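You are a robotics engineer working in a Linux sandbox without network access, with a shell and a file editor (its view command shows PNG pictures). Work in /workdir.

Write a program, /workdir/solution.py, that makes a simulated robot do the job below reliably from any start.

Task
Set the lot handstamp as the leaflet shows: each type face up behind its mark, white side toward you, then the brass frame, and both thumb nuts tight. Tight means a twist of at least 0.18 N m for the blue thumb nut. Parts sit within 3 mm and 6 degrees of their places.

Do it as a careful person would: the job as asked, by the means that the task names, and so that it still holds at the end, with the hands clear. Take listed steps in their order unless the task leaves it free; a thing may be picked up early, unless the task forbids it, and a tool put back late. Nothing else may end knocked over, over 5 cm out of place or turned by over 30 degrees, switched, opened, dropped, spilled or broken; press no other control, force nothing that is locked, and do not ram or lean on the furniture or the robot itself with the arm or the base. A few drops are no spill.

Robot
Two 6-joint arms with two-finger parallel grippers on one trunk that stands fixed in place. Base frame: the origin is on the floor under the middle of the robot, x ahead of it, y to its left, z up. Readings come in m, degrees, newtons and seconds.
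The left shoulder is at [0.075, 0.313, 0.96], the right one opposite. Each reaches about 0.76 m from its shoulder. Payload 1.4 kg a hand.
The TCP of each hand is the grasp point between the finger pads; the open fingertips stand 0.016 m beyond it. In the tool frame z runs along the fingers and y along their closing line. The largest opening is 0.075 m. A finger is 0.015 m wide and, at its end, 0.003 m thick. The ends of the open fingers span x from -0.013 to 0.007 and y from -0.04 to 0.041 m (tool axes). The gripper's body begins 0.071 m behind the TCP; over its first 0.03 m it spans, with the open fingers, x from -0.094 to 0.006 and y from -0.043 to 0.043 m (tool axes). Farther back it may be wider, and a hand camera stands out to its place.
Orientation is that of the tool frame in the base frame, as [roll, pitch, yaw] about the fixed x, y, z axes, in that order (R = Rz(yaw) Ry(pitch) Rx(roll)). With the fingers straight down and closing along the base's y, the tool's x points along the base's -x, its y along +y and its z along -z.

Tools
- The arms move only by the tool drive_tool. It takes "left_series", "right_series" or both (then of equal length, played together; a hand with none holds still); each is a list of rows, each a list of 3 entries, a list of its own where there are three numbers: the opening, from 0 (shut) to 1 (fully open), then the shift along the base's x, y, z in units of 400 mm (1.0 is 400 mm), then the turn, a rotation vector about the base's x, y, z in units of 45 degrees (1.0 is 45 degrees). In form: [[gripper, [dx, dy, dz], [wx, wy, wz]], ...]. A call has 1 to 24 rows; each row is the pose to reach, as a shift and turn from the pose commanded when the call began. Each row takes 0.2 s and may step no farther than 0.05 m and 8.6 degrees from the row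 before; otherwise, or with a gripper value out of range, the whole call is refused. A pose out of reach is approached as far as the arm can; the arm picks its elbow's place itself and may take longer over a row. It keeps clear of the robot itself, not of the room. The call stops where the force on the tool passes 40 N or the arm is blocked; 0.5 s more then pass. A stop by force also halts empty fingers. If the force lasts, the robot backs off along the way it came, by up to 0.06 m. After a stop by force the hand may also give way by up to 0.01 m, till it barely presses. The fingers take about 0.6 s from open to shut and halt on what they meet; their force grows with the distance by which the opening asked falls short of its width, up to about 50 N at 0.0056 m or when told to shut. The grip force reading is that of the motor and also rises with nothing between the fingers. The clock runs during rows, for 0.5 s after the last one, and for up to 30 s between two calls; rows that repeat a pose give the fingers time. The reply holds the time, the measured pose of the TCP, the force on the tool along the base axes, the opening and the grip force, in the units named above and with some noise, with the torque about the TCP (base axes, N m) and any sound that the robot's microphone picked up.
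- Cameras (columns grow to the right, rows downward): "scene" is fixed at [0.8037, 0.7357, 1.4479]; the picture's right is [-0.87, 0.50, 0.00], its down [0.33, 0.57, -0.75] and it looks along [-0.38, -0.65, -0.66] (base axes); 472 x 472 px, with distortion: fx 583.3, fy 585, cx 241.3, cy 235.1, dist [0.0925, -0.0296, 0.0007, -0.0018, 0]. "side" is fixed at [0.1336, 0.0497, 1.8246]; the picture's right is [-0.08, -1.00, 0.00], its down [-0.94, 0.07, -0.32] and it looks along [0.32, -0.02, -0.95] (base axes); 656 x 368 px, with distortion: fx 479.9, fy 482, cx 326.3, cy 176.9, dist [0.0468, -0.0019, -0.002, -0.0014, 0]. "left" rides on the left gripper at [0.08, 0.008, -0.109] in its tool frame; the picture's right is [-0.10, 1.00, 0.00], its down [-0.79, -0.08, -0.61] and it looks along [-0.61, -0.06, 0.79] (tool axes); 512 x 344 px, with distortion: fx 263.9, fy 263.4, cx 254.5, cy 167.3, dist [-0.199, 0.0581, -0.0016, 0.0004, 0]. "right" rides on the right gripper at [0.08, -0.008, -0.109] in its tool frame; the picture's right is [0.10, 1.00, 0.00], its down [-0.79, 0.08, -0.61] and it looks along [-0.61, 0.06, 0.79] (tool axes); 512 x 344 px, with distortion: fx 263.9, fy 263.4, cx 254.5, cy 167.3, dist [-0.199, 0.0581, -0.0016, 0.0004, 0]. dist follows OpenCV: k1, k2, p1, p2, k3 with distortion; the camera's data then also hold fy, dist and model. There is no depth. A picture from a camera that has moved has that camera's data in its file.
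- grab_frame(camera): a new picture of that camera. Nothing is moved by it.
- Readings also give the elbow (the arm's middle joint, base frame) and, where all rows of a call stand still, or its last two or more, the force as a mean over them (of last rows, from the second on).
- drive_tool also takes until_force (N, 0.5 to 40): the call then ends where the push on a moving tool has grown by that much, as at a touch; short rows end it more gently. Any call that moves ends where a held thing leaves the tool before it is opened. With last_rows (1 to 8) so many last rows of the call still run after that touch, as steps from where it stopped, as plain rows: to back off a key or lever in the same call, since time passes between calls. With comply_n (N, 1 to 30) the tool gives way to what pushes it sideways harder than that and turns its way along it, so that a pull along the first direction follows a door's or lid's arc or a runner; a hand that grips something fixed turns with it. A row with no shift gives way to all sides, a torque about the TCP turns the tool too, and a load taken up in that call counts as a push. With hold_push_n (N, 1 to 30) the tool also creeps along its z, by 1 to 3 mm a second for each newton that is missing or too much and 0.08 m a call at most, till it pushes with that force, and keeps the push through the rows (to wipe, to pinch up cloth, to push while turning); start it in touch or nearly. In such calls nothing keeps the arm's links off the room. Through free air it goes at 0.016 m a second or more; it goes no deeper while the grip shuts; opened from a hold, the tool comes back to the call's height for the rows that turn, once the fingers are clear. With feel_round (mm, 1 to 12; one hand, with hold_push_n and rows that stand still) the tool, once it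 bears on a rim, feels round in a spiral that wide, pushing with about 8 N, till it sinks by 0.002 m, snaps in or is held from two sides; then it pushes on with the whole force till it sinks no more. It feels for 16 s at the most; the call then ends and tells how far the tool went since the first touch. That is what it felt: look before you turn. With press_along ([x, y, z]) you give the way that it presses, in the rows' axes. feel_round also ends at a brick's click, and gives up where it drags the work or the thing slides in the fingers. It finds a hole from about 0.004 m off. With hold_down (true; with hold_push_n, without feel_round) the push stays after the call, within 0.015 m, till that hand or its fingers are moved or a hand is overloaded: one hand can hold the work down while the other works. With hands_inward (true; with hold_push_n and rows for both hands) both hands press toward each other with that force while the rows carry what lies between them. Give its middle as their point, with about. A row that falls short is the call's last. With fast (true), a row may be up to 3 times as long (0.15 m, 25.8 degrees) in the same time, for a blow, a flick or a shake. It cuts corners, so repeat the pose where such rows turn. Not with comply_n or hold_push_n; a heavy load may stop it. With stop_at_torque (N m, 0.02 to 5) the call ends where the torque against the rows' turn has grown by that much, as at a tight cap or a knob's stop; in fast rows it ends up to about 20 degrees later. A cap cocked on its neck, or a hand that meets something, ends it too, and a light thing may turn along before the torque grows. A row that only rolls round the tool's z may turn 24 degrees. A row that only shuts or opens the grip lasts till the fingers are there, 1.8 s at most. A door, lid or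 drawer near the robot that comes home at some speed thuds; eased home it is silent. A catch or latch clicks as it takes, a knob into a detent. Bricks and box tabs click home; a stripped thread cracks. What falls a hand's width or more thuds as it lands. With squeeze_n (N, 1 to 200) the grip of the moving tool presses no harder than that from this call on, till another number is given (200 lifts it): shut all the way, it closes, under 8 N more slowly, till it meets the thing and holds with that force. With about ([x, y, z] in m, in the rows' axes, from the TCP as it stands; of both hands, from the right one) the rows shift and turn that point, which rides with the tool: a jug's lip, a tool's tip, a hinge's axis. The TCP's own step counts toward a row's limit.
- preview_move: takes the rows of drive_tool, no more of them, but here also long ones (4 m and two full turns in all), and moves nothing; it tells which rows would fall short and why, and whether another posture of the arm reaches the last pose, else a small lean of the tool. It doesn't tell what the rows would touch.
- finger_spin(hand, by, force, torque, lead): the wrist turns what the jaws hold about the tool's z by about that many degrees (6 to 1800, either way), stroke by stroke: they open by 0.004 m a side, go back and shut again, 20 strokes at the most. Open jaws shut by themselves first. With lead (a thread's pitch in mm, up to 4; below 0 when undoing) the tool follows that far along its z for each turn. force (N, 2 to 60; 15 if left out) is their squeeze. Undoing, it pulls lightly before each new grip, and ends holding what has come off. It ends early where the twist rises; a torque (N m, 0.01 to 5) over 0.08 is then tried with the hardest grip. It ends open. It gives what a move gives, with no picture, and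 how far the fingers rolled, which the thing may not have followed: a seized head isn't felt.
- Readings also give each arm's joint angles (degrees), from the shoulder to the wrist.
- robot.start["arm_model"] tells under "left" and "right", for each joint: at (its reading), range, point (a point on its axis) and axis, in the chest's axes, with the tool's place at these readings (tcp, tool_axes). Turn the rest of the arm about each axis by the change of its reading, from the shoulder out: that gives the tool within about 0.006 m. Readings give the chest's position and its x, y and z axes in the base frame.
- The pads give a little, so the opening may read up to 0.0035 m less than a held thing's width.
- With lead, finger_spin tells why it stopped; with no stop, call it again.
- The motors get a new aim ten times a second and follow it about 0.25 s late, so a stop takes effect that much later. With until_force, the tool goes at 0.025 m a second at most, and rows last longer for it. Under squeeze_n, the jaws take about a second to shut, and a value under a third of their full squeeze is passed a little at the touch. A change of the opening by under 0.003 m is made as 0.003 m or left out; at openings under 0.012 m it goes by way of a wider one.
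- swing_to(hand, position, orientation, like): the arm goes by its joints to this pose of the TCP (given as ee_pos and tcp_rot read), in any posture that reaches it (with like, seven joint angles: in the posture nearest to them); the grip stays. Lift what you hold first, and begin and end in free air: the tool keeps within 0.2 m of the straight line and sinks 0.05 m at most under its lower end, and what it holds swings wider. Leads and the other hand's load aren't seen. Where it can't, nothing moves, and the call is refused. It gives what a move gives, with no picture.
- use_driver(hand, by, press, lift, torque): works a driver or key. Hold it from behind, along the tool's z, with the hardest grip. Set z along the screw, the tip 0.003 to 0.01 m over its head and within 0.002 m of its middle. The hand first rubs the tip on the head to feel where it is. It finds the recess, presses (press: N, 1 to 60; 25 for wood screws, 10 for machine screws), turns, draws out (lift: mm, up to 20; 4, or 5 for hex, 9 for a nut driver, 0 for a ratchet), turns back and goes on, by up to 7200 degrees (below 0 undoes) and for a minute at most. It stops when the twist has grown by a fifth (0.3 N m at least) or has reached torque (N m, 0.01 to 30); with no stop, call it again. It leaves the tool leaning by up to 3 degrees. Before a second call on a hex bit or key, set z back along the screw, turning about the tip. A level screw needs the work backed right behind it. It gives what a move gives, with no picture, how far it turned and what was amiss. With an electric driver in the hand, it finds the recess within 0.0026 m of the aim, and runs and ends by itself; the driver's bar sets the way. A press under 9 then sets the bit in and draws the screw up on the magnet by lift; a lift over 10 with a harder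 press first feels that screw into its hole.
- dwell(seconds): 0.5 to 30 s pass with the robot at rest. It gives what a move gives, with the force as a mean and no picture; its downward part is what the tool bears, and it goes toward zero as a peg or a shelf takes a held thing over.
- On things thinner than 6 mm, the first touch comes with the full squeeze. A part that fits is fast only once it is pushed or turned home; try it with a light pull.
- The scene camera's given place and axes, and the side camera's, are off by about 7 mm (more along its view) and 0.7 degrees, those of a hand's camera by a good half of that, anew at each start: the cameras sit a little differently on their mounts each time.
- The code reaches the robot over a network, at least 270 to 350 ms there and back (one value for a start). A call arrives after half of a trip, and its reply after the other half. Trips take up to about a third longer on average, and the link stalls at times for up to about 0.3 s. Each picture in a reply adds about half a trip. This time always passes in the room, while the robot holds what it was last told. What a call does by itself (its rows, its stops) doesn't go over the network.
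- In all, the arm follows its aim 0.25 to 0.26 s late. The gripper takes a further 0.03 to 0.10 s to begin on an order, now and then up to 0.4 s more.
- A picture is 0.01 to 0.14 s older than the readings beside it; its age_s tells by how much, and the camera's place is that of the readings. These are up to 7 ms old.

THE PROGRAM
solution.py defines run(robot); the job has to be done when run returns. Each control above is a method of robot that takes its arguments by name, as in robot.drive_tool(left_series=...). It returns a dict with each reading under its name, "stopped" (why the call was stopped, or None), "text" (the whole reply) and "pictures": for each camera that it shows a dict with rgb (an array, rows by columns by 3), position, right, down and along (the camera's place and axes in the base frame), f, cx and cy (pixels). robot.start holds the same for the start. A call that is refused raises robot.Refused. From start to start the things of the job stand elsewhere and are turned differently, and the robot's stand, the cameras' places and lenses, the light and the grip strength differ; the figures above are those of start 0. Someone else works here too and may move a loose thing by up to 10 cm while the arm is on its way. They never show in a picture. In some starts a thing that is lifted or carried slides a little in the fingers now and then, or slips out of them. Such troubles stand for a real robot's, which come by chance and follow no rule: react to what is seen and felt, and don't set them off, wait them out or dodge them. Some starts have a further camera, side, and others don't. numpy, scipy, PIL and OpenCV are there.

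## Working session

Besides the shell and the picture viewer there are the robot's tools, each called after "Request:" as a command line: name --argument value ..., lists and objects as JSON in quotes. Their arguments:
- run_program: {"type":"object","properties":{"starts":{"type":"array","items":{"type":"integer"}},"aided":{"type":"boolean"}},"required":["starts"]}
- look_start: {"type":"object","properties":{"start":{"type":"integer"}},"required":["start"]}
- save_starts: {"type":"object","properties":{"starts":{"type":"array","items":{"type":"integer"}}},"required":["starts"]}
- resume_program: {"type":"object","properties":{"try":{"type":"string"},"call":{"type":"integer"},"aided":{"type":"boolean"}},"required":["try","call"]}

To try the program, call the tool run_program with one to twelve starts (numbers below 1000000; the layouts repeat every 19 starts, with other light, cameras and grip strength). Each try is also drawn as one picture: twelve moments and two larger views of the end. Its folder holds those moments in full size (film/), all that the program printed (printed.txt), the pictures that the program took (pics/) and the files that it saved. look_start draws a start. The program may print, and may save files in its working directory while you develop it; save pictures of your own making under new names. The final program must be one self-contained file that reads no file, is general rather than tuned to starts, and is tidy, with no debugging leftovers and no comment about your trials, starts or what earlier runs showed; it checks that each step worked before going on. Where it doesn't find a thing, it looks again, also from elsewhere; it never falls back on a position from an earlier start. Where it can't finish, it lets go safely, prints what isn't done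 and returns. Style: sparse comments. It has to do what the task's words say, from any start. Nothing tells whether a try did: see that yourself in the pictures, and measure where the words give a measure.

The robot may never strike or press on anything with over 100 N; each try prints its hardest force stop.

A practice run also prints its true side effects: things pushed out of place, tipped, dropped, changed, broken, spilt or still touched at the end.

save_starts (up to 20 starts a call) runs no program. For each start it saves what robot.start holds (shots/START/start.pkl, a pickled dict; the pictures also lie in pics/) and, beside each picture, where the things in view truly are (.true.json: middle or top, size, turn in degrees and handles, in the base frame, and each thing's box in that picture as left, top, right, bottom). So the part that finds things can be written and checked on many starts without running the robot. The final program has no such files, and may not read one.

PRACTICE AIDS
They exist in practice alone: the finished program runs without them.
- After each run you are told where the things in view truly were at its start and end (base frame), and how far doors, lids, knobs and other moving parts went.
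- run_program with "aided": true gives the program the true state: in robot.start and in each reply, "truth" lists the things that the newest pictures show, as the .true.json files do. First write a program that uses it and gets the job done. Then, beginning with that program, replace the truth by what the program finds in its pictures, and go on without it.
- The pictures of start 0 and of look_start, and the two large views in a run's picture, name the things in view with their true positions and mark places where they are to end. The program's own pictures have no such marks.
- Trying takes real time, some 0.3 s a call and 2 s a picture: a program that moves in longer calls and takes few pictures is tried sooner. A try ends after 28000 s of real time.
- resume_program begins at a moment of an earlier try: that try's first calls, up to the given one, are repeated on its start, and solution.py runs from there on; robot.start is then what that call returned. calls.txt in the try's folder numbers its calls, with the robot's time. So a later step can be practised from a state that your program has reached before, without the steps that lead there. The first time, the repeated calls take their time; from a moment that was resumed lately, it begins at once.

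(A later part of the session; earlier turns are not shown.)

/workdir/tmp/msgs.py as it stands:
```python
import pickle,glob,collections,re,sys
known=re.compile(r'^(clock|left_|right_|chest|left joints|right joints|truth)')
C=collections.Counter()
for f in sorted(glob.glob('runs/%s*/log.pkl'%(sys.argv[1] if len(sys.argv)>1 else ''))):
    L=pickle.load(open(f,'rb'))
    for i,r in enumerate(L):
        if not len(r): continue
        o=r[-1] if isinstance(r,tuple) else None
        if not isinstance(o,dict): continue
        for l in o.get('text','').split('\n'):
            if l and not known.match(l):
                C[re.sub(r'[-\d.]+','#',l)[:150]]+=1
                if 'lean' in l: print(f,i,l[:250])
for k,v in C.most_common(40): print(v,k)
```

```bash
cd /workdir && cat src/d_arm.py src/e_plan.py src/dev.py
```

```text
# -------------------------------------------------------------------- arms

JOINTS = [0, 1, 3, 4, 5, 6]
PLAY = np.array([0.45, 1.55, 1.1, 0.9, 0.7, 0.7]) * DEG
BACKLASH = 0.14 * DEG
STIFFNESS = np.array([80, 80, 80, 10, 10, 10]) * 1000.0
TREMBLE = PLAY * (1, 1, -1, 1, 1, 1)
DOWN = np.diag([-1.0, 1.0, -1.0])
FULL_OPENING = 75.0
WRIST = np.array([-44.0, 0, -166])
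MISHAPS = ('out of reach', 'a pose was out of reach'), ('leant on', 'the arm touched something')


class Arm:
    """One arm with its camera. Its joint offsets and its place are learnt from what it sees."""

    def __init__(self, robot, side):
        self.robot, self.side = robot, side
        self.mirror = 1 if side == 'left' else -1
        model = robot.start['arm_model'][side]
        chest = np.array(robot.start['chest position'])
        self.zero = np.radians(model['at'])[JOINTS]
        self.limits = np.radians(model['range'])[JOINTS].T
        self.pivots = (np.array(model['point'])[JOINTS] + chest) * 1000
        self.axes = unit(np.array(model['axis'])[JOINTS])
        self.zero_pose = pose((np.array(model['tcp']) + chest) * 1000,
                              Rotation.from_matrix(np.transpose(model['tool_axes'])).as_matrix())
        self.base = pose()
        self.errors = np.zeros((3, 6))
        self.doubt = np.diag(np.r_[30, 30, 30, DEG * np.r_[0.4, 0.4, 2, 1, 1.2, 1.2, 4, 3, 3, 0, 3, 3, 3, 0, 0],
                                   np.full(6, BACKLASH)] ** 2)
        self.reading = self.zero
        self.held = self.grip = self.anchor = self.way = self.tint = None
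        self.read(robot.start)
        self.aim, self.sag, self.burden = self.reading.copy(), np.zeros(6), 0
        self.asked = self.opening
        self.mount = self.told_mount = inv(self.forward(self.reading)[0]) @ camera_pose(robot.start['pictures'][side])

    def forward(self, q):
        """Tool poses in the base frame and their Jacobians."""
        shape = q.shape[:-1]
        R, t, pivots, axes = np.broadcast_to(np.eye(3), shape + (3, 3)), np.zeros(shape + (3,)), [], []
        for i, (pivot, axis) in enumerate(zip(self.pivots, self.axes)):
            pivots.append(R @ pivot + t)
            axes.append(R @ axis)
            K, angle = skew(axis), (q[..., i] - self.zero[i])[..., None, None]
            R = R @ (np.eye(3) + np.sin(angle) * K + (1 - np.cos(angle)) * (K @ K))
            t = pivots[-1] - R @ pivot
        T = np.zeros(shape + (4, 4))
        T[..., :3, :3], T[..., :3, 3], T[..., 3, 3] = R, t, 1
        T = T @ self.zero_pose
        pivots, axes = np.stack(pivots, -2), np.stack(axes, -2)
        J = np.concatenate([np.cross(axes, T[..., None, :3, 3] - pivots), axes], -1)
        return T, np.swapaxes(J, -1, -2), pivots

    def inverse(self, goals, q):
        """Joint angles for tool poses in the base frame, and how far they miss."""
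        q = np.broadcast_to(q, goals.shape[:-2] + (6,)).copy()
        scale = np.array([1, 1, 1, 200, 200, 200])
        for _ in range(30):
            T, J, _ = self.forward(q)
            miss, J = gap(goals, T) * scale, J * scale[:, None]
            if np.abs(miss).max() < 0.01:
                break
            Jt = np.swapaxes(J, -1, -2)
            step = solve(Jt @ J + 20 * np.eye(6), Jt @ miss[..., None])[..., 0]
            q = np.clip(q + step / np.maximum(np.abs(step).max(-1, keepdims=True) / 0.5, 1), *self.limits)
        return q, norm(miss, axis=-1)

    def joints_for(self, goals):
        """True joint angles for tool poses in the work frame, and the room left to the arm's limits in mm."""
        goals = inv(self.base) @ goals
        q = np.tile(np.array([0, 30, 95, 45, 90, 0]) * DEG, goals.shape[:-2] + (1,))
        out = carried(goals, WRIST[None])[..., 0, :] - self.pivots[0]
        heading = np.arctan2(out[..., 1], out[..., 0])
        facing = np.arctan2(-goals[..., 1, 0], -goals[..., 0, 0])
        q[..., 0] = -self.mirror * heading
        q[..., 5] = np.clip(self.mirror * ((facing - heading + np.pi) % (2 * np.pi) - np.pi), -2, 2)
        q, miss = self.inverse(goals, q)
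        pivots = self.forward(q)[2]
        links = norm(np.diff(pivots[..., 1:4, :], axis=-2), axis=-1).sum(-1)
        stretch = links - norm(pivots[..., 3, :] - pivots[..., 1, :], axis=-1)
        readings = q - self.error(q)
        to_limit = np.minimum(readings - self.limits[0], self.limits[1] - readings).min(-1)
        return q, np.where(miss < 0.5, np.minimum(stretch, 3 * to_limit / DEG), -miss)

    def motor_rims(self, tool):
        """Points round the wrist motor, which stands out from the hand on the side away from the shoulder."""
        wrist = carried(tool, WRIST[None])[0]
        out = unit(np.cross(tool[:3, 2], np.cross(Z, wrist - carried(self.base, self.pivots[:1])[0])))
        angles = np.arange(12)[:, None] * 30 * DEG
        rim = 33 * (np.cos(angles) * tool[:3, 2] + np.sin(angles) * np.cross(out, tool[:3, 2]))
        return np.vstack([wrist + far * out + rim for far in (45, 65, 85)])

    def tools_at(self, q):
        return self.base @ self.forward(q)[0]

    def weight_arms(self, q):
        """The lever of the hand's weight about each joint, in m."""
        return -self.forward(q)[1][..., 2, :] / 1000

    def error(self, q):
        """How far the true joint angles lie beyond their readings."""
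        offsets, flex, slack = self.errors
        return offsets + flex * self.weight_arms(q) + slack

    @property
    def joints(self):
        return self.reading + self.error(self.reading + self.errors[0])

    @property
    def tool(self):
        return self.tools_at(self.joints)

    def read(self, reply):
        self.reply = reply
        T = pose(np.array(reply[self.side + '_ee_pos']) * 1000,
                 Rotation.from_euler('xyz', reply[self.side + '_tcp_rot'], degrees=True).as_matrix())
        reading = self.inverse(T, np.radians(reply[self.side + '_joint angles'])[JOINTS])[0]
        moved, self.reading = np.abs(reading - self.reading), reading
        self.opening = reply[self.side + '_opening'] * 1000
        kept = np.r_[np.ones(18), np.exp(-moved / (0.5 * DEG))]
        self.errors[2] *= kept[18:]
        self.doubt = self.doubt * np.outer(kept, kept) + np.diag(
            np.r_[np.zeros(6), 1e-5 * (moved.mean() + 2 * moved), np.zeros(6), (1 - kept[18:] ** 2) * BACKLASH ** 2])
        self.carry()
        return reply

    def carry(self):
        if self.held:
            self.held.T = self.tool @ self.grip

    def sensitivity(self):
        """How the camera's pose changes with what is learnt."""
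        T, J, _ = self.forward(self.joints)
        tool = self.base @ T
        camera = tool @ self.mount
        J = lever(camera[:3, 3] - tool[:3, 3]) @ np.kron(np.eye(2), self.base[:3, :3]) @ J
        return np.hstack([lever(camera[:3, 3]), J, J * self.weight_arms(self.joints), J])

    def camera_doubt(self):
        H = self.sensitivity()
        return H @ self.doubt @ H.T + spread(0.15, 0.05)

    def distrust(self):
        self.doubt[6:12, 6:12] += DEG ** 2 * np.eye(6)

    def learn(self, camera, doubt):
        H, before = self.sensitivity(), self.camera_doubt()
        gain = self.doubt @ H.T @ inv(before)
        for _ in range(2):
            step = gain @ gap(camera, self.tool @ self.mount)
            self.base = pose(step[:3], turn(step[3:6])) @ self.base
            self.errors += step[6:].reshape(3, 6)
        self.doubt = self.doubt - gain @ (before - doubt) @ gain.T

    def picture(self):
        """A picture taken at rest."""
        for _ in range(4):
            picture = self.robot.grab_frame(camera=self.side)['pictures'][self.side]
            if norm(gap(camera_pose(picture) @ inv(self.told_mount), self.forward(self.reading)[0])[:3]) < 2.2:
                break
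            self.read(self.robot.dwell(seconds=0.5))
        view = View(picture, self.tool @ self.mount)
        view.hide_hand(self.tool, self.opening)
        return view

    def send(self, aims, openings, may_stop=False, **options):
        """Drives through these joint aims, and tells whether it got to their end."""
        openings = np.broadcast_to(openings, len(aims))
        for first in range(0, len(aims), 24):
            steps = gap(self.forward(aims[first:first + 24])[0], self.forward(self.aim)[0])
            rows = [[float(np.clip(o / FULL_OPENING, 0, 1)), (s[:3] / 400).tolist(), (s[3:] / DEG / 45).tolist()]
                    for s, o in zip(steps, openings[first:])]
            self.read(self.robot.drive_tool(**{self.side + '_series': rows}, **options))
            self.aim, self.asked = aims[first:first + 24][-1], openings[first:first + 24][-1]
            stopped = self.reply['stopped'] or next((why for sign, why in MISHAPS if sign in self.reply['text']), None)
            if stopped:
                self.aim_anew()
                if not may_stop:
                    raise Trouble(stopped)
                return False
            if self.held and not may_stop and self.opening < self.way.width - 6:
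                raise Trouble('the %s has slipped out of the fingers' % self.held.name)
        return True

    def aim_anew(self):
        """Sets the commanded pose, which a stop leaves unknown, to where the arm is."""
        self.aim = self.reading + self.bias(self.reading)
        T = self.forward(self.aim)[0]
        with contextlib.suppress(self.robot.Refused):
            self.read(self.robot.swing_to(hand=self.side, position=(T[:3, 3] / 1000).tolist(),
                                          orientation=Rotation.from_matrix(T[:3, :3]).as_euler('xyz', True).tolist(),
                                          like=np.insert(self.aim / DEG, 2, 0).tolist()))

    def follow(self, path, opening=None, **options):
        """Follows true joint angles, leading each joint by the lag of its friction."""
        path = path - self.error(path)
        lead = np.clip(self.aim - self.reading - self.bias(self.reading), -PLAY / 2, PLAY / 2)
        aims, last = [], self.reading
        for q in path:
            share = np.clip(np.abs(q - last) / (0.15 * DEG), 0, 1)
            lead = lead + share * (np.sign(q - last) * PLAY / 2 - lead)
            aims.append(q + lead)
            last = q
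        aims = self.in_rows(np.array(aims) + self.bias(path))
        return self.send(aims, self.asked if opening is None else opening, **options)

    def bias(self, q, force=(0, 0, 0)):
        """How far the aims must lie beyond these joint angles to bear the load and push with a force."""
        force = (np.asarray(force, float) + Z * self.burden) @ self.base[:3, :3]
        return self.sag + (force[..., None, :] @ self.forward(q)[1][..., :3, :])[..., 0, :] / STIFFNESS

    def unload(self):
        """Leaves the weight of the held thing to what it rests on."""
        aim = self.aim - self.bias(self.reading)
        self.burden = 0
        self.send(np.linspace(self.aim, aim + self.sag, 5)[1:], self.asked)

    def tremble(self, tools, forces=(0, 0, 0), strength=1.0, fade=8):
        """Goes through tool poses, one to a row, with a tremor that frees the joints of their friction."""
        forces = np.broadcast_to(forces, (len(tools), 3))
        rows = np.minimum(np.arange(len(tools) + fade + 1), len(tools) - 1)
        q = self.inverse(inv(self.base) @ np.array(tools), self.joints)[0]
        aims = (q - self.error(q) + self.bias(q, forces))[rows]
        sizes = np.r_[np.full(len(tools), strength), np.linspace(strength, 0.55, fade), 0]
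        return self.send(aims + (sizes * (-1) ** np.arange(len(rows)))[:, None] * TREMBLE, self.asked)

    def poise(self, goal, within=0.6, tries=4):
        """Brings the tool to rest at a pose in free air, as closely as the readings can tell."""
        for _ in range(tries):
            self.tremble([goal] * 2, strength=1.3)
            miss = gap(goal, self.tool)
            self.sag += 0.5 * (self.inverse(inv(self.base) @ goal, self.joints)[0] - self.joints)
            self.sag = np.clip(self.sag, -DEG, DEG)
            if norm(miss[:3] * (1, 1, 0.5)) < within:
                break
        return miss

    def in_rows(self, aims):
        rows = [self.aim]
        for aim in aims:
            fine = self.forward(np.linspace(rows[-1], aim, 9))[0]
            steps = gap(fine[1:], fine[:-1])
            n = 8 * max(norm(steps[:, :3], axis=1).max() / 45, norm(steps[:, 3:], axis=1).max() / (8 * DEG))
            rows += list(np.linspace(rows[-1], aim, int(n) + 2)[1:])
        return np.array(rows[1:])

    def way_along(self, path):
        """The way from the first joint angles to each, in mm; turns and swings of the joints count too."""
        tools = self.forward(path)[0]
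        steps = gap(tools[1:], tools[:-1])
        sizes = norm(steps[:, :3], axis=1), 250 * norm(steps[:, 3:], axis=1), 380 * np.abs(np.diff(path, axis=0))[:, :4].max(1)
        return np.r_[0, np.cumsum(np.max(sizes, 0) + 1e-6)]

    def line(self, start, goal, pace, ease=True):
        """True joint angles along a straight move, about `pace` mm to a row."""
        step = gap(goal, start)
        n = int(self.way_along(self.inverse(inv(self.base) @ np.array([start, goal]), self.joints)[0])[1] / pace) + 1 + ease
        shares = np.arange(1, n + 1) / n
        if ease:
            shares = np.sin(shares * np.pi / 2)
        return self.inverse(inv(self.base) @ np.array([nudged(start, step * s) for s in shares]), self.joints)[0]

    def paced(self, knots, pace=32):
        """True joint angles along a way through some knots, slow at both ends."""
        fine = np.vstack([np.linspace(a, b, 12, endpoint=False) for a, b in zip(knots, knots[1:])] + [knots[-1:]])
        way = self.way_along(fine)
        ends = np.minimum([0.3 * pace, 0.15 * pace, 0.7 * pace], way[-1] * np.array([0.25, 0.1, 0.3]))
        middle = way[-1] - ends[0] - ends[2]
        stops = np.r_[ends[0] + np.linspace(0, middle, int(middle / pace) + 2), way[-1] - ends[1], way[-1]]
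        return np.transpose([np.interp(stops, way, joint) for joint in fine.T])

    def slide(self, goal, pace=20, **options):
        return self.follow(self.line(self.tool, goal, pace), **options)

    def settle(self, goal, within, tries=3):
        """Repeats small moves till the readings put the tool at the goal."""
        for _ in range(tries):
            self.slide(goal)
            miss = np.abs(gap(goal, self.tool)[:3]).max()
            if miss < within:
                break
            if miss > 9:
                raise Trouble('something holds the %s hand back' % self.side)

    def aim_for(self, tool):
        q = self.joints_for(tool)[0]
        return q - self.error(q) + self.bias(q)

    def set_opening(self, opening, rows=2, **options):
        return self.send(np.tile(self.aim, (rows, 1)), opening, **options)


# ---------------------------------------------------------------- planning

def grip_pose(tip, yaw, tilt, lean=0):
    """The tool with the middle of its fingertips at `tip`, tilted about its closing line."""
    R = turn(Y * -lean * DEG) @ turn(Z * yaw * DEG) @ turn(Y * -tilt * DEG) @ DOWN
    return pose(np.asarray(tip, float) - 16 * R[:, 2], R)


def nut_grip(yaw, tilt):
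    return grip_pose(turn(Z * yaw * DEG) @ (4 * np.tan(tilt * DEG) - 3, 0, 3 + 0.06 * abs(tilt)), yaw, tilt)


class Grip:
    """A way to hold a thing: the tool in its frame, also as it is set down, its width and a cost."""

    def __init__(self, tool, width, cost, seats=True, down=None):
        self.tool, self.width, self.cost, self.seats = tool, width, cost, seats
        self.down = tool if down is None else down
        self.opening = width + (10 if width > 30 else 14)


@functools.cache
def grips_for(kind):
    grips = []
    if kind == 'type':
        for yaw in (0, 90, 180, -90):
            along, width = turn(Z * yaw * DEG) @ X, 16 if yaw % 180 else TYPE_WIDTH
            for tilt, off in itertools.product(range(-50, 51, 10), (-4, -2, 0, 2, 4)):
                tip = along * (off + 6 * np.tan(tilt * DEG)) + Z * (20.5 + 0.04 * abs(tilt))
                grips.append(Grip(grip_pose(tip, yaw, tilt), width, (tilt / 22) ** 2 + (off / 4) ** 2, width == 16))
            # A type that lies is held askew and rights itself the last bit as it is set down.
            for tilt, side in itertools.product(range(45, 136, 5), (-1, 1)):
                tool = grip_pose(side * 0.5 * along + 21 * Z, yaw, side * tilt)
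                tipped = pose(2.2 * Z, turn(np.cross(Z, along) * side * 13 * DEG))
                grips.append(Grip(tool, width, 9, False, tipped @ tool))
    elif kind == 'nut':
        for yaw, tilt in itertools.product(range(0, 360, 30), range(-40, 41, 10)):
            grips.append(Grip(nut_grip(yaw, tilt), 26, (tilt / 22) ** 2))
    else:
        # Far away the frame is only reached with the hand leaning across it.
        for yaw, tilt, lean in itertools.product((90, -90), range(-30, 31, 10), (0, 7, 10, 13, 16, 18, 20)):
            low = 2.5 + 0.05 * abs(tilt)
            tool = grip_pose(Z * (low - 0.22 * lean), yaw, tilt, lean)
            grips.append(Grip(tool, 40, (tilt / 22) ** 2 + lean / 3, lean == 0, grip_pose(Z * low, yaw, tilt)))
    return grips


def clearance(arm, obstacles, tools, opening, load=None):
    """Least distance between the obstacles and the hand, with what it carries, at each tool pose."""
    centres, radii = hand_balls(round(opening))
    if load is not None:
        centres, radii = np.vstack([centres, load]), np.r_[radii, np.zeros(len(load))]
    least = []
    for T in tools:
        near = obstacles.around(T[:3, 3], 60 if load is None else 60 + np.ptp(load, axis=0).max() / 2)
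        least.append(min((near.distance(carried(T, centres)) - radii).min(), near.distance(arm.motor_rims(T)).min() - 4))
    return np.array(least)


def reach_costs(arm, tools):
    """How near the arm's limits each tool pose lies; infinite where it can't be come down to."""
    cost = np.full(tools.shape[:-2], np.inf)
    downward = tools[..., 2, 2] < -0.6
    if downward.any():
        room = arm.joints_for(np.array([tools[downward], shifted(tools[downward], Z * 45)]))[1].min(0)
        cost[downward] = np.where(room > 6, (np.maximum(36 - room, 0) / 11) ** 2, np.inf)
    return cost


def room_cost(arm, obstacles, tool, grip, seating=False):
    """How tightly the hand fits at a tool pose; infinite where it doesn't."""
    openings = [grip.width - 1] if seating else [grip.width, grip.opening]
    free = np.array([clearance(arm, obstacles, [tool], opening)[0] for opening in openings])
    least = 1.5 if seating and grip.width < 20 else 0.4
    return np.inf if free.min() < least else 4 * np.mean(np.maximum(1 - free / 3.75, 0) ** 2)

# ---- development harness
import pickle, time, sys, traceback, io
np.set_printoptions(precision=1, suppress=True, linewidth=170)
NAMES = {'letter l': 'L', 'letter o': 'O', 'letter t': 'T', 'letter e': 'E', 'letter f': 'F', 'figure one': '1', 'figure two': '2', 'figure three': '3', 'figure four': '4', 'figure five': '5', 'figure seven': '7', 'figure nine': '9'}
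def s6(g): return '[%.1f %.1f %.1f | %.1f %.1f %.1f]' % (*g[:3], *(g[3:] / DEG))
def sp(T): return s6(gap(T, pose()))
TRACE = []
def log(*a): TRACE.append(' '.join(map(str, a)))
_print = print
def print(*a): _print(*a); log('>>', *a)
class Proxy:
    def __init__(s, r): s.r = r; s.n = 0; s.start = r.start; s.Refused = r.Refused; s.log = []; s.last = r.start
    def __getattr__(s, k):
        f = getattr(s.r, k)
        def g(**kw):
            s.n += 1; out = f(**kw); s.last = out
            s.log.append((k, kw, {a: b for a, b in out.items() if a != 'pictures'}))
            if out.get('stopped'): log('   STOP', out['stopped'])
            for l in out.get('text', '').split('\n'):
                if 'sound' in l or 'thud' in l or 'click' in l or 'crack' in l: log('   SOUND', l)
            return out
        return g
def resume(robot, f):
    class U(pickle.Unpickler):
        def find_class(s, m, n): return globals()[n] if n in globals() and isinstance(globals()[n], type) else super().find_class(m, n)
    j, Dev.n = U(open('/workdir/runs/' + f, 'rb')).load(); j.robot = robot
    for a in j.arms: a.robot = robot
    return j
def fz(a): return 'F%s M%s o%.1f f%.0f' % (a.reply[a.side + '_contact_force'], a.reply[a.side + '_wrist_torque'], a.opening, a.reply[a.side + '_finger_force'])
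def gs(g):
    R = g.tool[:3, :3]; return 'y%d t%d c%.1f' % (round(np.degrees(np.arctan2(-R[0, 1], R[1, 1]))), round(np.degrees(np.arccos(-R[2, 2]))), g.cost)
def short(x):
    if isinstance(x, Arm): return x.side
    if isinstance(x, Body): return x.name + sp(x.T)
    if isinstance(x, Grip): return gs(x)
    if isinstance(x, np.ndarray): return sp(x) if x.shape == (4, 4) else str(x)
    if isinstance(x, (list, tuple)): return '(' + ' '.join(map(short, x)) + ')' if len(x) < 9 else '...'
    if isinstance(x, float): return '%.1f' % x
    return str(x)
def origin(start):
    things = start['truth']; things = things['things'] if isinstance(things, dict) else things
    c = np.array([t['centre'][:2] for t in things if t['name'].endswith('type')]) * 1000
    best = max(((x, y) for x in (428, 478, 528) for y in range(-100, 101, 50)), key=lambda o: (norm(c[:, None] - o - RACK_PLACES, axis=-1) < 3).sum())
    return np.array((*best, 722.))
class Dev(Job):
    n = 0; org = None
    def look(self, arm):
        before = arm.tool; self.edges = None; g0 = arm.anchor
        pre = dict(marks=self.block.print_edges, bodies=[(b.name, b.T.copy(), b.doubt.copy(), b.holder is not None, b.seated) for b in self.bodies], tool=before, doubt=arm.camera_doubt(), mount=arm.mount, opening=arm.opening, side=arm.side, tint=arm.tint, grip=arm.grip, reading=arm.reading)
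        try: super().look(arm); ok = True
        except Unseen: ok = False
        v = self.view; Dev.n += 1
        im = cv2.resize((255 * (v.rgb[:, :, ::-1] / 255) ** .7).astype(np.uint8), None, fx=2, fy=2, interpolation=cv2.INTER_CUBIC)
        if self.edges is not None and len(self.edges):
            e = self.edges; o, w, p, r = e.measure(v, np.array([b.T for b in e.bodies]), 2)
            for u, good in zip(v.project(p), abs(o) < 1): cv2.circle(im, tuple((((u + .5) * 2 - .5) * 16).astype(int)), 8, (0, 255, 0) if good else (255, 0, 255), -1, cv2.LINE_AA, 4)
        cv2.imwrite('k%03d.jpg' % Dev.n, im[::-1, ::-1], [cv2.IMWRITE_JPEG_QUALITY, 85])
        pre.update(pic=dict(rgb=v.rgb, f=v.focal[0], fy=v.focal[1], cx=v.centre[0], cy=v.centre[1], dist=v.dist), T=v.T, after=[b.T.copy() for b in self.bodies], truth=self.robot.last.get('truth'))
        pickle.dump(pre, open('k%03d.pkl' % Dev.n, 'wb'))
        slid = gap(pose(-10 * Z) @ arm.anchor @ inv(pose(-10 * Z) @ g0), pose()) if arm.held else None
        tr = ''; things = self.robot.last.get('truth') or []
        if isinstance(things, dict): things = things.get('things', [])
        if things and self.org is None: self.org = origin(self.robot.start)
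        if things and arm.held:
            b = arm.held; pts = carried(b.T, b.outline); mid = carried(b.T, ((b.outline.min(0) + b.outline.max(0)) / 2)[None])[0]
            c = [t for t in things if t['name'].split()[-1] == b.kind]
            if c:
                t = min(c, key=lambda t: norm(np.array(t['centre']) * 1000 - self.org - mid))
                tr = ' TRUE%s y%.0f t%.0f/%.0f' % (np.array(t['centre']) * 1000 - self.org - mid, (t['yaw'] + 90 - yaw_of(b.T) + 90) % 180 - 90, t.get('tilt', -1), np.degrees(np.arccos(min(b.T[2, 2], 1))))
        log('    k%03d %s t%.0f %.2f%s' % (Dev.n, arm.side[0], arm.reply['clock'], self.share, '' if ok else ' FAILED'), s6(gap(arm.tool, before)), ' '.join('%s:%d/%d' % (b.name.split()[-1], 100 * f[1], f[0]) for b, f in self.found.items() if b.kind != 'fixed' and norm(b.T[:3, 3] - arm.tool[:3, 3]) < 90 or b is self.block),
            ('held ' + sp(arm.held.T) + (' SLID ' + s6(slid) if norm(slid[:3]) > 1.5 or norm(slid[3:]) > 3 * DEG else '')) if arm.held else '', tr)
        if not ok: raise Unseen('unseen')
    def take_stock(self, arm, *a):
        before = list(self.bodies); super().take_stock(arm, *a)
        gone = [b for b in before if b not in self.bodies and (b.name != UNREAD or not b.standing_type)]; new = [b for b in self.bodies if b not in before]
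        if gone or new: log('   stock', *['-' + short(b) for b in gone], *['+' + short(b) + '!' * int(b.sure) for b in new])
    def work(self, arm, *a):
        super().work(arm, *a); log('     work', sp(inv(self.block.T) @ arm.held.T), fz(arm))
    def ck(self, name):
        r = self.robot; self.robot = None; v = self.view; self.view = self.edges = None
        for a in self.arms: a.robot = None; a.reply = {k: x for k, x in a.reply.items() if k != 'pictures'}
        pickle.dump((self, Dev.n), open(name + '.ck', 'wb')); self.robot = r; self.view = v
        for a in self.arms: a.robot = r
        log('checkpoint', name, 'call', r.n)
    def persist(self, step, *a, **k):
        self.ck('c%d' % self.robot.n); t = time.process_time()
        def wrapped(*b):
            try: return step(*b)
            except Trouble: raise
            except Exception: print(traceback.format_exc()); raise
        try: return super().persist(wrapped, *a, **k)
        finally: log('done', step.__name__, 'clock %.0f cpu %.0f' % (max(a.reply['clock'] for a in self.arms), time.process_time() - t)); open('trace.txt', 'w').write('\n'.join(TRACE))
def traced(cls, name, show=False):
    f = getattr(cls, name)
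    @functools.wraps(f)
    def g(self, *a, **k):
        if not show: log(' ', name, *map(short, a))
        out = f(self, *a, **k)
        if show: log(' ', name, *map(short, a), '->', short(out))
        return out
    setattr(Dev, name, g)
for _n in ('pick', 'put', 'view_from', 'clear_hand', 'move_aside', 'check_line'): traced(Job, _n)
for _n in ('offset', 'strokes_for'): traced(Job, _n, True)
_tremble, _send = Arm.tremble, Arm.send
def tremble(self, tools, forces=(0, 0, 0), *a, **k):
    out = _tremble(self, tools, forces, *a, **k)
    if self.held and len(tools) > 2: log('     tremble', 'push' if np.any(forces) else '', sp(self.held.T), fz(self))
    return out
def send(self, aims, openings, may_stop=False, **k):
    out = _send(self, aims, openings, may_stop, **k)
    if may_stop: log('     send', len(aims), sp(self.tool @ inv(pose(axes=DOWN))), fz(self))
    return out
Arm.tremble, Arm.send = tremble, send
def run(robot):
    p = Proxy(robot)
    try: main(p)
    except Exception: print(traceback.format_exc())
    open('trace.txt', 'w').write('\n'.join(TRACE))
    pickle.dump(p.log, open('log.pkl', 'wb'))
def finish(job, stage):
    for stage in (stage, job.leave):
        try: stage()
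        except (Trouble, job.robot.Refused) as trouble: print('Stopped:', trouble)
    print('Not done: ' + ', '.join(job.undone()) if job.undone() else 'The handstamp is set.')
def main(robot):
    job = Dev(robot); finish(job, job.do)
import types as _t
_m = sys.modules['devmod'] = _t.ModuleType('devmod')
for _k, _v in list(globals().items()):
    if isinstance(_v, type) and _v.__module__ == __name__: _v.__module__ = 'devmod'; setattr(_m, _k, _v)
```

```bash
cd /workdir && python tmp/msgs.py 039; grep -n "k08[0-9]\|k09[0-9]\|>>\|offset\|stock" runs/039_start125/trace.txt | sed -n 1,200p | cut -c1-220 | tail -110
```

```text
1162 taken
150 stopped in row # (right hand): the torque grew by the amount asked; the commanded pose is now the measured one
34 stops so far: #, the hardest at # N
25 stopped in row # (right hand): the held thing left the tool; the commanded pose is now the measured one
12 stops so far: #
11 stopped in row # (right hand): the arm was blocked; the commanded pose is now the measured one
3 stopped in row # (left hand): the torque grew by the amount asked; the commanded pose is now the measured one
1 stopped in row # (left hand): the held thing left the tool; the commanded pose is now the measured one
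1 stopped in row # (right hand): the force on the tool passed its limit at # N (the readings are from after the stop); the commanded pose is now the mea
7:   stock +type E[-44.8 261.1 -0.0 | -0.0 0.0 -0.1]! +type 2[-45.0 216.9 -0.0 | -0.0 -0.0 0.3]! +type 9[-45.0 305.4 -0.0 | 0.0 -0.0 0.6]! +type 5[17.4 305.4 -0.0 | -0.0 -0.0 0.9]! +type 3[17.4 261.1 -0.0 | 0.0 -0.0 -0.1
13:   stock +type O[-44.6 -305.6 0.0 | 0.0 0.0 -1.5]! +type 1[-45.0 -217.2 -0.0 | -0.0 0.0 1.9]! +type F[-44.9 -173.2 -0.0 | -0.0 -0.0 1.0]! +type T[-44.8 -261.3 0.0 | -0.1 0.0 -0.1]! +thumb nut[36.4 -278.3 -0.0 | 0.0 0.
19:   stock +brass frame[114.9 -212.6 11.6 | 0.0 -0.0 0.2]!
39:  offset type L[0.0 -49.1 16.0 | -0.0 0.0 0.1] -> 0.7
54:  offset type O[0.1 -35.9 16.0 | -0.0 0.0 0.1] -> -0.3
69:  offset type T[0.0 -21.8 16.0 | -0.0 0.0 0.1] -> -0.4
93:  offset type 4[0.0 -8.0 16.0 | -0.0 0.0 0.0] -> -0.7
117:  offset type 7[-0.0 6.0 16.0 | -0.0 0.0 0.0] -> -0.9
141:  offset type 2[-0.0 21.1 16.0 | -0.3 -0.1 -0.0] -> None
145:  offset type L[0.0 -49.6 16.0 | -0.0 0.0 -0.0] -> 0.3
146:  offset type O[0.0 -36.1 16.0 | -0.0 0.0 -0.0] -> -0.4
147:  offset type T[0.0 -22.3 15.9 | -0.0 0.0 -0.0] -> -0.8
148:  offset type 4[0.0 -8.4 15.9 | -0.0 0.0 -0.0] -> -1.1
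149:  offset type 7[0.0 6.0 15.9 | -0.0 0.0 -0.0] -> -0.9
150:  offset type 2[0.0 21.0 15.9 | -0.0 0.0 -0.0] -> -0.2
155:    k080 l t476 0.73 [-0.4 0.7 -0.6 | -0.1 0.1 0.1] E:93/51 9:65/79 5:78/70  
157:    k081 l t481 0.71 [-0.6 0.3 1.1 | -0.1 0.1 -0.0] E:100/24 9:80/51 5:85/111 3:81/75  
158:    k082 l t484 0.73 [-0.0 -0.2 -0.5 | -0.1 -0.0 -0.0] E:53/35 9:53/54 held [-47.2 306.6 42.1 | 1.2 -0.6 0.0]  TRUE[ 0.4 -0.2  0.1] y-0 t1/1
160:    k083 l t489 0.74 [-1.9 -3.2 0.2 | 0.3 -0.4 -0.3] block:86/280 9:75/50 held [-59.2 77.8 35.0 | -0.1 1.0 -60.3]  TRUE[1.  0.3 2.2] y0 t1/1
161:    k084 l t496 0.84 [-0.5 -0.2 -0.9 | 0.2 0.0 -0.1] block:94/284 9:72/79  
163:    k085 r t509 0.83 [0.4 -1.3 0.6 | 0.3 0.0 0.0] block:90/298 9:70/73  
164:    k086 r t512 0.83 [0.0 -0.6 0.3 | -0.1 -0.1 -0.1] block:91/273 9:79/90  
166:    k087 r t518 0.82 [-0.8 0.4 -0.2 | -0.1 -0.0 0.0] block:94/249 2:76/127 9:96/37  
167:    k088 r t520 0.82 [-1.0 1.1 -1.9 | 0.0 0.1 0.2] block:95/257 9:84/39 held [-56.5 80.5 40.9 | -1.2 0.1 -59.3]  TRUE[0.3 0.2 0.3] y0 t0/1
168:>> Trouble: a pose is out of the right hand's reach
171:    k089 r t524 0.86 [0.0 -0.3 -1.1 | -0.0 0.0 -0.1] block:93/319 9:82/50 held [-57.5 80.1 78.7 | -0.8 0.1 -59.4]  TRUE[ 0.3 -0.3  0.6] y0 t1/1
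173:    k090 r t528 0.87 [1.4 1.6 0.6 | 0.1 0.0 0.2] block:87/358 9:36/52 held [-111.2 0.2 23.5 | -0.2 -0.1 -0.0]  TRUE[ 0.2 -0.3  0.8] y0 t0/0
174:    k091 r t535 0.80 [0.5 0.1 0.1 | 0.1 0.1 -0.0] block:85/363 9:54/103  
177:    k092 r t540 0.88 [-1.4 2.6 -0.3 | -0.2 -0.3 -0.1] block:80/304  
178:  offset type L[-0.0 -49.6 15.9 | -0.0 0.0 -0.0] -> 0.3
179:  offset type O[0.0 -35.9 15.9 | -0.0 0.0 -0.0] -> -0.2
180:  offset type T[0.0 -22.2 15.9 | -0.0 0.0 -0.0] -> -0.7
181:  offset type 4[0.0 -8.4 15.9 | -0.0 0.0 -0.0] -> -1.1
182:  offset type 7[0.0 6.0 15.9 | -0.0 0.0 -0.0] -> -0.8
183:  offset type 2[0.1 20.3 15.9 | -0.2 0.5 -0.1] -> None
185:    k093 r t545 0.92 [1.2 -1.0 0.8 | -0.2 -0.0 -0.2] block:95/291 2:78/72  
186:  offset type 2[0.1 20.3 15.9 | -0.2 0.5 -0.1] -> None
188:    k094 r t548 0.89 [-0.1 -0.5 -1.0 | -0.1 0.2 -0.0] block:96/288 2:79/76  
189:  offset type 2[0.1 20.3 15.9 | -0.2 0.5 -0.1] -> None
190:>> Trouble: the type 2 does not sit right
192:    k095 r t551 0.90 [-0.7 2.1 0.2 | -0.0 -0.3 0.1] block:85/295  
194:    k096 r t557 0.87 [-0.8 0.9 -0.5 | 0.1 -0.1 0.1] block:85/299  
195:    k097 r t557 0.86 [-0.1 -0.2 -0.0 | 0.0 -0.0 -0.0] block:87/288  
196:   stock +type 4[1.5 21.8 12.0 | 0.0 0.0 4.0]
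198:    k098 r t563 0.88 [1.1 -2.0 1.1 | 0.1 -0.1 -0.2] block:84/344 4:88/71 7:84/64 4:42/56  
199:    k099 r t563 0.90 [0.0 0.1 0.1 | 0.0 -0.0 0.0] block:87/342 4:86/72 7:88/61 2:65/89  
200:   stock -type 4[1.5 21.8 12.0 | 0.0 0.0 4.0] +type 2[0.3 20.7 16.0 | -0.0 0.0 0.7]
204:   stock -type 2[0.3 20.7 16.0 | -0.0 0.0 1.2] +type 2[4.8 22.3 12.0 | 0.0 0.1 0.1]
208:   stock -type 2[4.8 20.5 12.0 | -0.0 0.1 -0.9] +type 2[0.4 20.6 16.0 | -0.0 0.0 0.8]
212:   stock -type 9[-112.3 -1.8 -12.0 | -0.3 -0.4 0.2] +type 4[-115.7 -1.8 -12.0 | 0.0 0.0 -52.0]
216:   stock -type 2[0.3 20.4 16.0 | -0.1 0.0 -0.2] -type 4[-115.7 -1.8 -12.0 | 0.0 0.0 -52.0] +type 2[2.1 24.2 12.0 | -0.0 0.0 1.2]! +type 9[-113.7 -1.7 -12.0 | -0.1 -0.0 2.2]!
244:>> Trouble: the type 2 would not go into the slot
252:   stock -type 2[-56.2 -0.0 0.0 | 0.0 0.0 -0.2] +type 2[-56.0 -4.9 -0.0 | -0.0 -0.1 1.9]!
256:  offset type L[0.0 -49.6 15.8 | -0.0 0.0 -0.0] -> 0.3
257:  offset type O[0.0 -36.0 15.8 | -0.0 0.0 -0.0] -> -0.3
258:  offset type T[0.0 -21.9 15.8 | -0.0 0.0 -0.0] -> -0.4
259:  offset type 4[0.0 -8.7 15.8 | -0.0 0.0 -0.0] -> -1.4
260:  offset type 7[0.0 5.1 15.8 | -0.0 0.0 -0.0] -> -1.8
268:>> Trouble: something holds the right hand back
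272:>> Trouble: stopped in row 8 (right hand): the arm was blocked; the commanded pose is now the measured one
276:>> Trouble: stopped in row 8 (right hand): the arm was blocked; the commanded pose is now the measured one
280:>> Trouble: stopped in row 8 (right hand): the arm was blocked; the commanded pose is now the measured one
284:>> Trouble: stopped in row 7 (right hand): the arm was blocked; the commanded pose is now the measured one
288:>> Trouble: stopped in row 8 (right hand): the force on the tool passed its limit at 40 N (the readings are from after the stop); the commanded pose is now the measured one
290:>> Stopped: stopped in row 8 (right hand): the force on the tool passed its limit at 40 N (the readings are from after the stop); the commanded pose is now the measured one
295:>> Trouble: stopped in row 8 (right hand): the arm was blocked; the commanded pose is now the measured one
299:>> Trouble: stopped in row 8 (right hand): the arm was blocked; the commanded pose is now the measured one
303:>> Trouble: stopped in row 8 (right hand): the arm was blocked; the commanded pose is now the measured one
307:>> Trouble: stopped in row 7 (right hand): the arm was blocked; the commanded pose is now the measured one
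311:>> Trouble: stopped in row 7 (right hand): the arm was blocked; the commanded pose is now the measured one
315:>> Trouble: stopped in row 8 (right hand): the arm was blocked; the commanded pose is now the measured one
319:>> Trouble: stopped in row 8 (right hand): the arm was blocked; the commanded pose is now the measured one
330:>> Not done: type 2, type 9, type 3, brass frame, 2 tight nuts
```

```bash
cd /workdir && cat src/c_vision2.py
```

```text
# ----------------------------------------------------------------- finding

def camera_pose(picture):
    axes = np.transpose([picture[k] for k in ('right', 'down', 'along')])
    return pose(np.array(picture['position']) * 1000, Rotation.from_matrix(axes).as_matrix())


def red_spots(view, distance, most):
    """Pixels of the small red patches that may be type faces about that far away."""
    r, g, b = np.moveaxis(np.log(view.smooth + 10), -1, 0)
    scale = view.focal[0] / distance
    red = cv2.GaussianBlur(r - g - 0.35 * np.maximum(g - b, 0), (0, 0), max(3 * scale, 1))
    size = int(12 * scale) * 2 + 1
    rise = cv2.morphologyEx(red, cv2.MORPH_TOPHAT, np.ones((2 * size + 1,) * 2))
    peak = (rise >= cv2.dilate(rise, np.ones((size, size)))) & (rise > 0.1) & (view.hidden == 0)
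    rows, columns = np.nonzero(peak & (red > np.median(red) + 0.08))
    return np.c_[columns, rows][np.argsort(-rise[rows, columns])[:most]].astype(float)


def find_board(view, level=750):
    """How many rack places a picture shows filled, and the work frame that this gives."""
    pixels = red_spots(view, (view.place[2] - level) / max(-view.T[2, 2], 0.4), 50)
    if len(pixels) < 4:
        return 0, None
    spots = (view.on_level(pixels, level) - view.place)[:, :2] @ (1, 1j)
    places = RACK_PLACES @ (1, 1j)
    a, b = np.nonzero(np.triu(np.abs(places - places[:, None]) > 80))
    scale = (spots - spots[:, None])[..., None] / (places[b] - places[a])
    i, k, pair = np.nonzero((np.abs(np.abs(scale) - 1) < 0.15) & (np.abs(np.angle(scale)) < 30 * DEG))
    if not len(i):
        return 0, None
    guesses = spots[i, None] + scale[i, k, pair][:, None] * (places - places[a[pair], None])
    misses = np.abs(guesses[..., None] - spots)
    best = np.maximum(1 - (misses.min(2) / 14) ** 2, 0).sum(1).argmax()
    filled = misses[best].min(1) < 10
    scale, middle = np.polyfit(places[filled], spots[misses[best].argmin(1)[filled]], 1)
    origin = view.place + np.array([middle.real, middle.imag, level - view.place[2]]) / abs(scale) - FACE * Z
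    both_sides = np.ptp(RACK_PLACES[filled, 1]) > 300
    return filled.sum() * (1 if both_sides else 0.6), yawed(origin, np.angle(scale) / DEG)


def camera_guesses(view, doubt, marks, most=8):
    """Camera poses that put some expected type faces onto red patches."""
    expected, spots, guesses = view.T, red_spots(view, 250, 20), []
    marks = marks[view.shows(marks, -60)]
    if not len(spots) or not len(marks):
        return []
    uv = view.project(marks)
    rates = []
    for step in np.diag([0.1] * 3 + [1e-3] * 3):
        view.T = nudged(expected, step)
        rates.append((view.project(marks) - uv) / step.sum())
    view.T, J = expected, np.stack(rates, -1)
    for first in itertools.product(range(len(marks)), range(len(spots))):
        step, C, merit, pair, free = np.zeros(6), doubt, 0, first, np.ones((len(marks), len(spots)), bool)
        while True:
            miss = spots - (uv + J @ step)[:, None]
            S = inv(J @ C @ np.swapaxes(J, 1, 2) + 9 * np.eye(2))
            surprise = np.where(free, np.einsum('mni,mij,mnj->mn', miss, S, miss), np.inf)
            m, n = pair or np.unravel_index(surprise.argmin(), surprise.shape)
            if surprise[m, n] > 14:
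                break
            gain = C @ J[m].T @ S[m]
            step, C, merit = step + gain @ miss[m, n], C - gain @ J[m] @ C, merit + 14 - surprise[m, n]
            pair, free[m], free[:, n] = None, False, False
        if merit:
            guesses.append((-round(merit, 1), len(guesses), nudged(expected, step)))
    return [T for _, _, T in sorted({g[0]: g for g in guesses}.values())[:most]]


def board_tint(view, bodies):
    """The logarithms of the lit board's colour in a camera."""
    scene = Boxes([b for body in bodies for b in body.looks.placed(body.T)])
    rows, columns = (8 * index for index in np.nonzero(view.hidden[::8, ::8] == 0))
    reach, first, normal = scene.cast(view.place, view.rays(np.c_[columns, rows]))
    on_board = np.isfinite(reach) & (scene.material[first] == MATERIALS.index('board')) & (normal[:, 2] > 0.7)
    logs = np.log(view.smooth[rows[on_board], columns[on_board]] + 10)
    return np.median(logs[logs.mean(1) >= np.median(logs.mean(1))], 0)


def paints(view, tint):
    """How much each pixel looks like each material of the parts, from -1 to 1."""
    r, g, b = np.moveaxis(np.log(view.smooth + 10) - tint, -1, 0)
    level = (r + g + b) / 3
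    around = cv2.morphologyEx(level, cv2.MORPH_CLOSE, np.ones((61, 61)))
    red = (r - g - 0.35 * np.maximum(g - b, 0) - 0.25) / 0.15
    blue, brass = (b - g - 0.42) / 0.15, (g - b - 0.5) / 0.1
    no_shadow = (cv2.GaussianBlur(b - r, (0, 0), 1.5) + 0.03) / 0.12
    black = np.minimum.reduce([(-0.9 - level) / 0.3, (around - level - 0.5) / 0.2, -blue, no_shadow, np.ones_like(r)])
    white = np.minimum((level + 1.1) / 0.3, (b - g - 0.03) / 0.06)
    maps = {'type': black, 'label': white, 'red': red, 'unsure': np.maximum(red, black / 2), 'nut': blue,
            'hole': blue, 'brass': brass}
    return np.clip([maps.get(material, 0 * r) for material in MATERIALS], -1, 1)


def likeness(view, paint, body, poses):
    """For each pose, the pixels that speak for a body there less those against, and all that it covers."""
    points, normals, materials = body.skin
    placed = carried(poses, points)
    sight = view.place - placed
    facing = (normals @ np.swapaxes(poses[:, :3, :3], 1, 2) * sight).sum(-1)
    pixels = np.maximum(facing, 0) / norm(sight, axis=-1) ** 3 * view.focal[0] ** 2 * view.shows(placed, 1)
    uv = np.clip(np.round(view.project(placed)).astype(int), 0, np.array(paint.shape[:0:-1]) - 1)
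    return (pixels * paint[materials, uv[..., 1], uv[..., 0]]).sum(1), pixels.sum(1)


def fit_shape(view, paint, body, seeds, attitude, sizes, rng):
    """Seeks the pose `seed @ attitude` that is most like the picture, by steps in the seed's own axes."""
    poses = np.array(seeds)
    for shrink in (1, 1, 0.6, 0.35, 0.2, 0.1, 0):
        support, covered = likeness(view, paint, body, poses @ attitude)
        k = support.argmax()
        steps = np.vstack([np.zeros(6), rng.normal(0, shrink, (60, 6)) * sizes])
        poses = poses[k] @ np.array([nudged(np.eye(4), step) for step in steps])
    return support[k], support[k] / (covered[k] + 1), poses[0] @ attitude


def patches(mask, least):
    """The middle pixels of a mask's patches, the largest first."""
    joined = cv2.morphologyEx(mask.astype(np.uint8), cv2.MORPH_CLOSE, np.ones((3, 3)))
    stats = cv2.connectedComponentsWithStats(joined)[2][1:]
    return [s[:2] + (s[2:4] - 1) / 2 for s in sorted(stats, key=lambda s: -s[4]) if s[4] >= least]


@functools.cache
def face_patterns(blur):
    patterns = []
    for strokes in GLYPHS.values():
        canvas = np.zeros((241, 241), np.uint8)
        cv2.polylines(canvas, [np.round(np.array(s) * 10 + 120).astype(np.int32) for s in strokes], False, 255, 20)
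        patterns.append(cv2.GaussianBlur(canvas.astype(np.float32), (0, 0), blur * 10)[44:197:4, 56:185:4].copy())
    return patterns


class Face:
    """What the top of an upright type near a place reads as, its white side included."""

    YAWS = np.arange(0, 360, 4)
    NAMES = np.array(['type ' + glyph for glyph in GLYPHS])
    GRID = 0.4 * np.moveaxis(np.mgrid[-29:30, -26:27, :1][..., 0], 0, -1)

    def __init__(self, view, place):
        red = view.smooth[..., 0] - view.smooth[..., 1]
        patterns = face_patterns(round(0.3 + 0.7 * norm(place - view.place) / view.focal[0], 1))
        self.turns = np.array([yawed(place, yaw) for yaw in self.YAWS])
        self.maps = np.array([[cv2.matchTemplate(patch, pattern, cv2.TM_CCOEFF_NORMED) for pattern in patterns]
                              for patch in (view.sample(view.project(carried(T, self.GRID)), red) for T in self.turns)])
        self.fits = self.maps.max((2, 3))
        self.fits += 0.05 * self.white_sides(view, self.best()[2][:3, 3])[:, None]
        self.name, self.fit, self.T = self.best()

    def best(self, allowed=True):
        """The name, fit and pose of the type that fits best."""
        k, g = np.unravel_index(np.where(allowed, self.fits, -1).argmax(), self.fits.shape)
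        shift = 0.4 * (np.array(np.unravel_index(self.maps[k, g].argmax(), self.maps.shape[2:])) - 10)
        return str(self.NAMES[g]), self.maps[k, g].max(), self.turns[k] @ pose((*shift, -FACE))

    def like(self, name, T, degrees):
        return (self.NAMES == name) & (np.abs((self.YAWS - yaw_of(T) + 180) % 360 - 180) < degrees)[:, None]

    def lead(self, name, T):
        """By how much a type of a name, turned as in a pose, fits better than any other."""
        return self.fits[self.like(name, T, 9)].max(initial=0) - self.fits[~self.like(name, T, 40)].max()

    def white_sides(self, view, foot):
        """For each yaw, from -1 to 1, how well the flank toward the camera agrees with it."""
        turns = np.array([yawed(foot, yaw) for yaw in self.YAWS])
        flank = carried(turns, np.array(list(itertools.product([-8], range(-4, 5, 2), range(10, 31, 2))), float))
        shade = np.log(view.sample(view.project(flank)).mean(-1).clip(0) + 10).reshape(len(turns), 5, -1)
        contrast = np.percentile(shade[..., 5:], 70, (1, 2)) - np.percentile(shade[..., :3], 30, (1, 2))
        facing = -turns[:, :3, 0] @ unit(view.place - foot - 25 * Z)
        white = np.clip((contrast - 0.6) / 0.3, -1, 1) * np.clip(5 * facing - 1, 0, 1) * view.shows(flank).all(1)
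        return white - np.roll(white, len(white) // 2)
```

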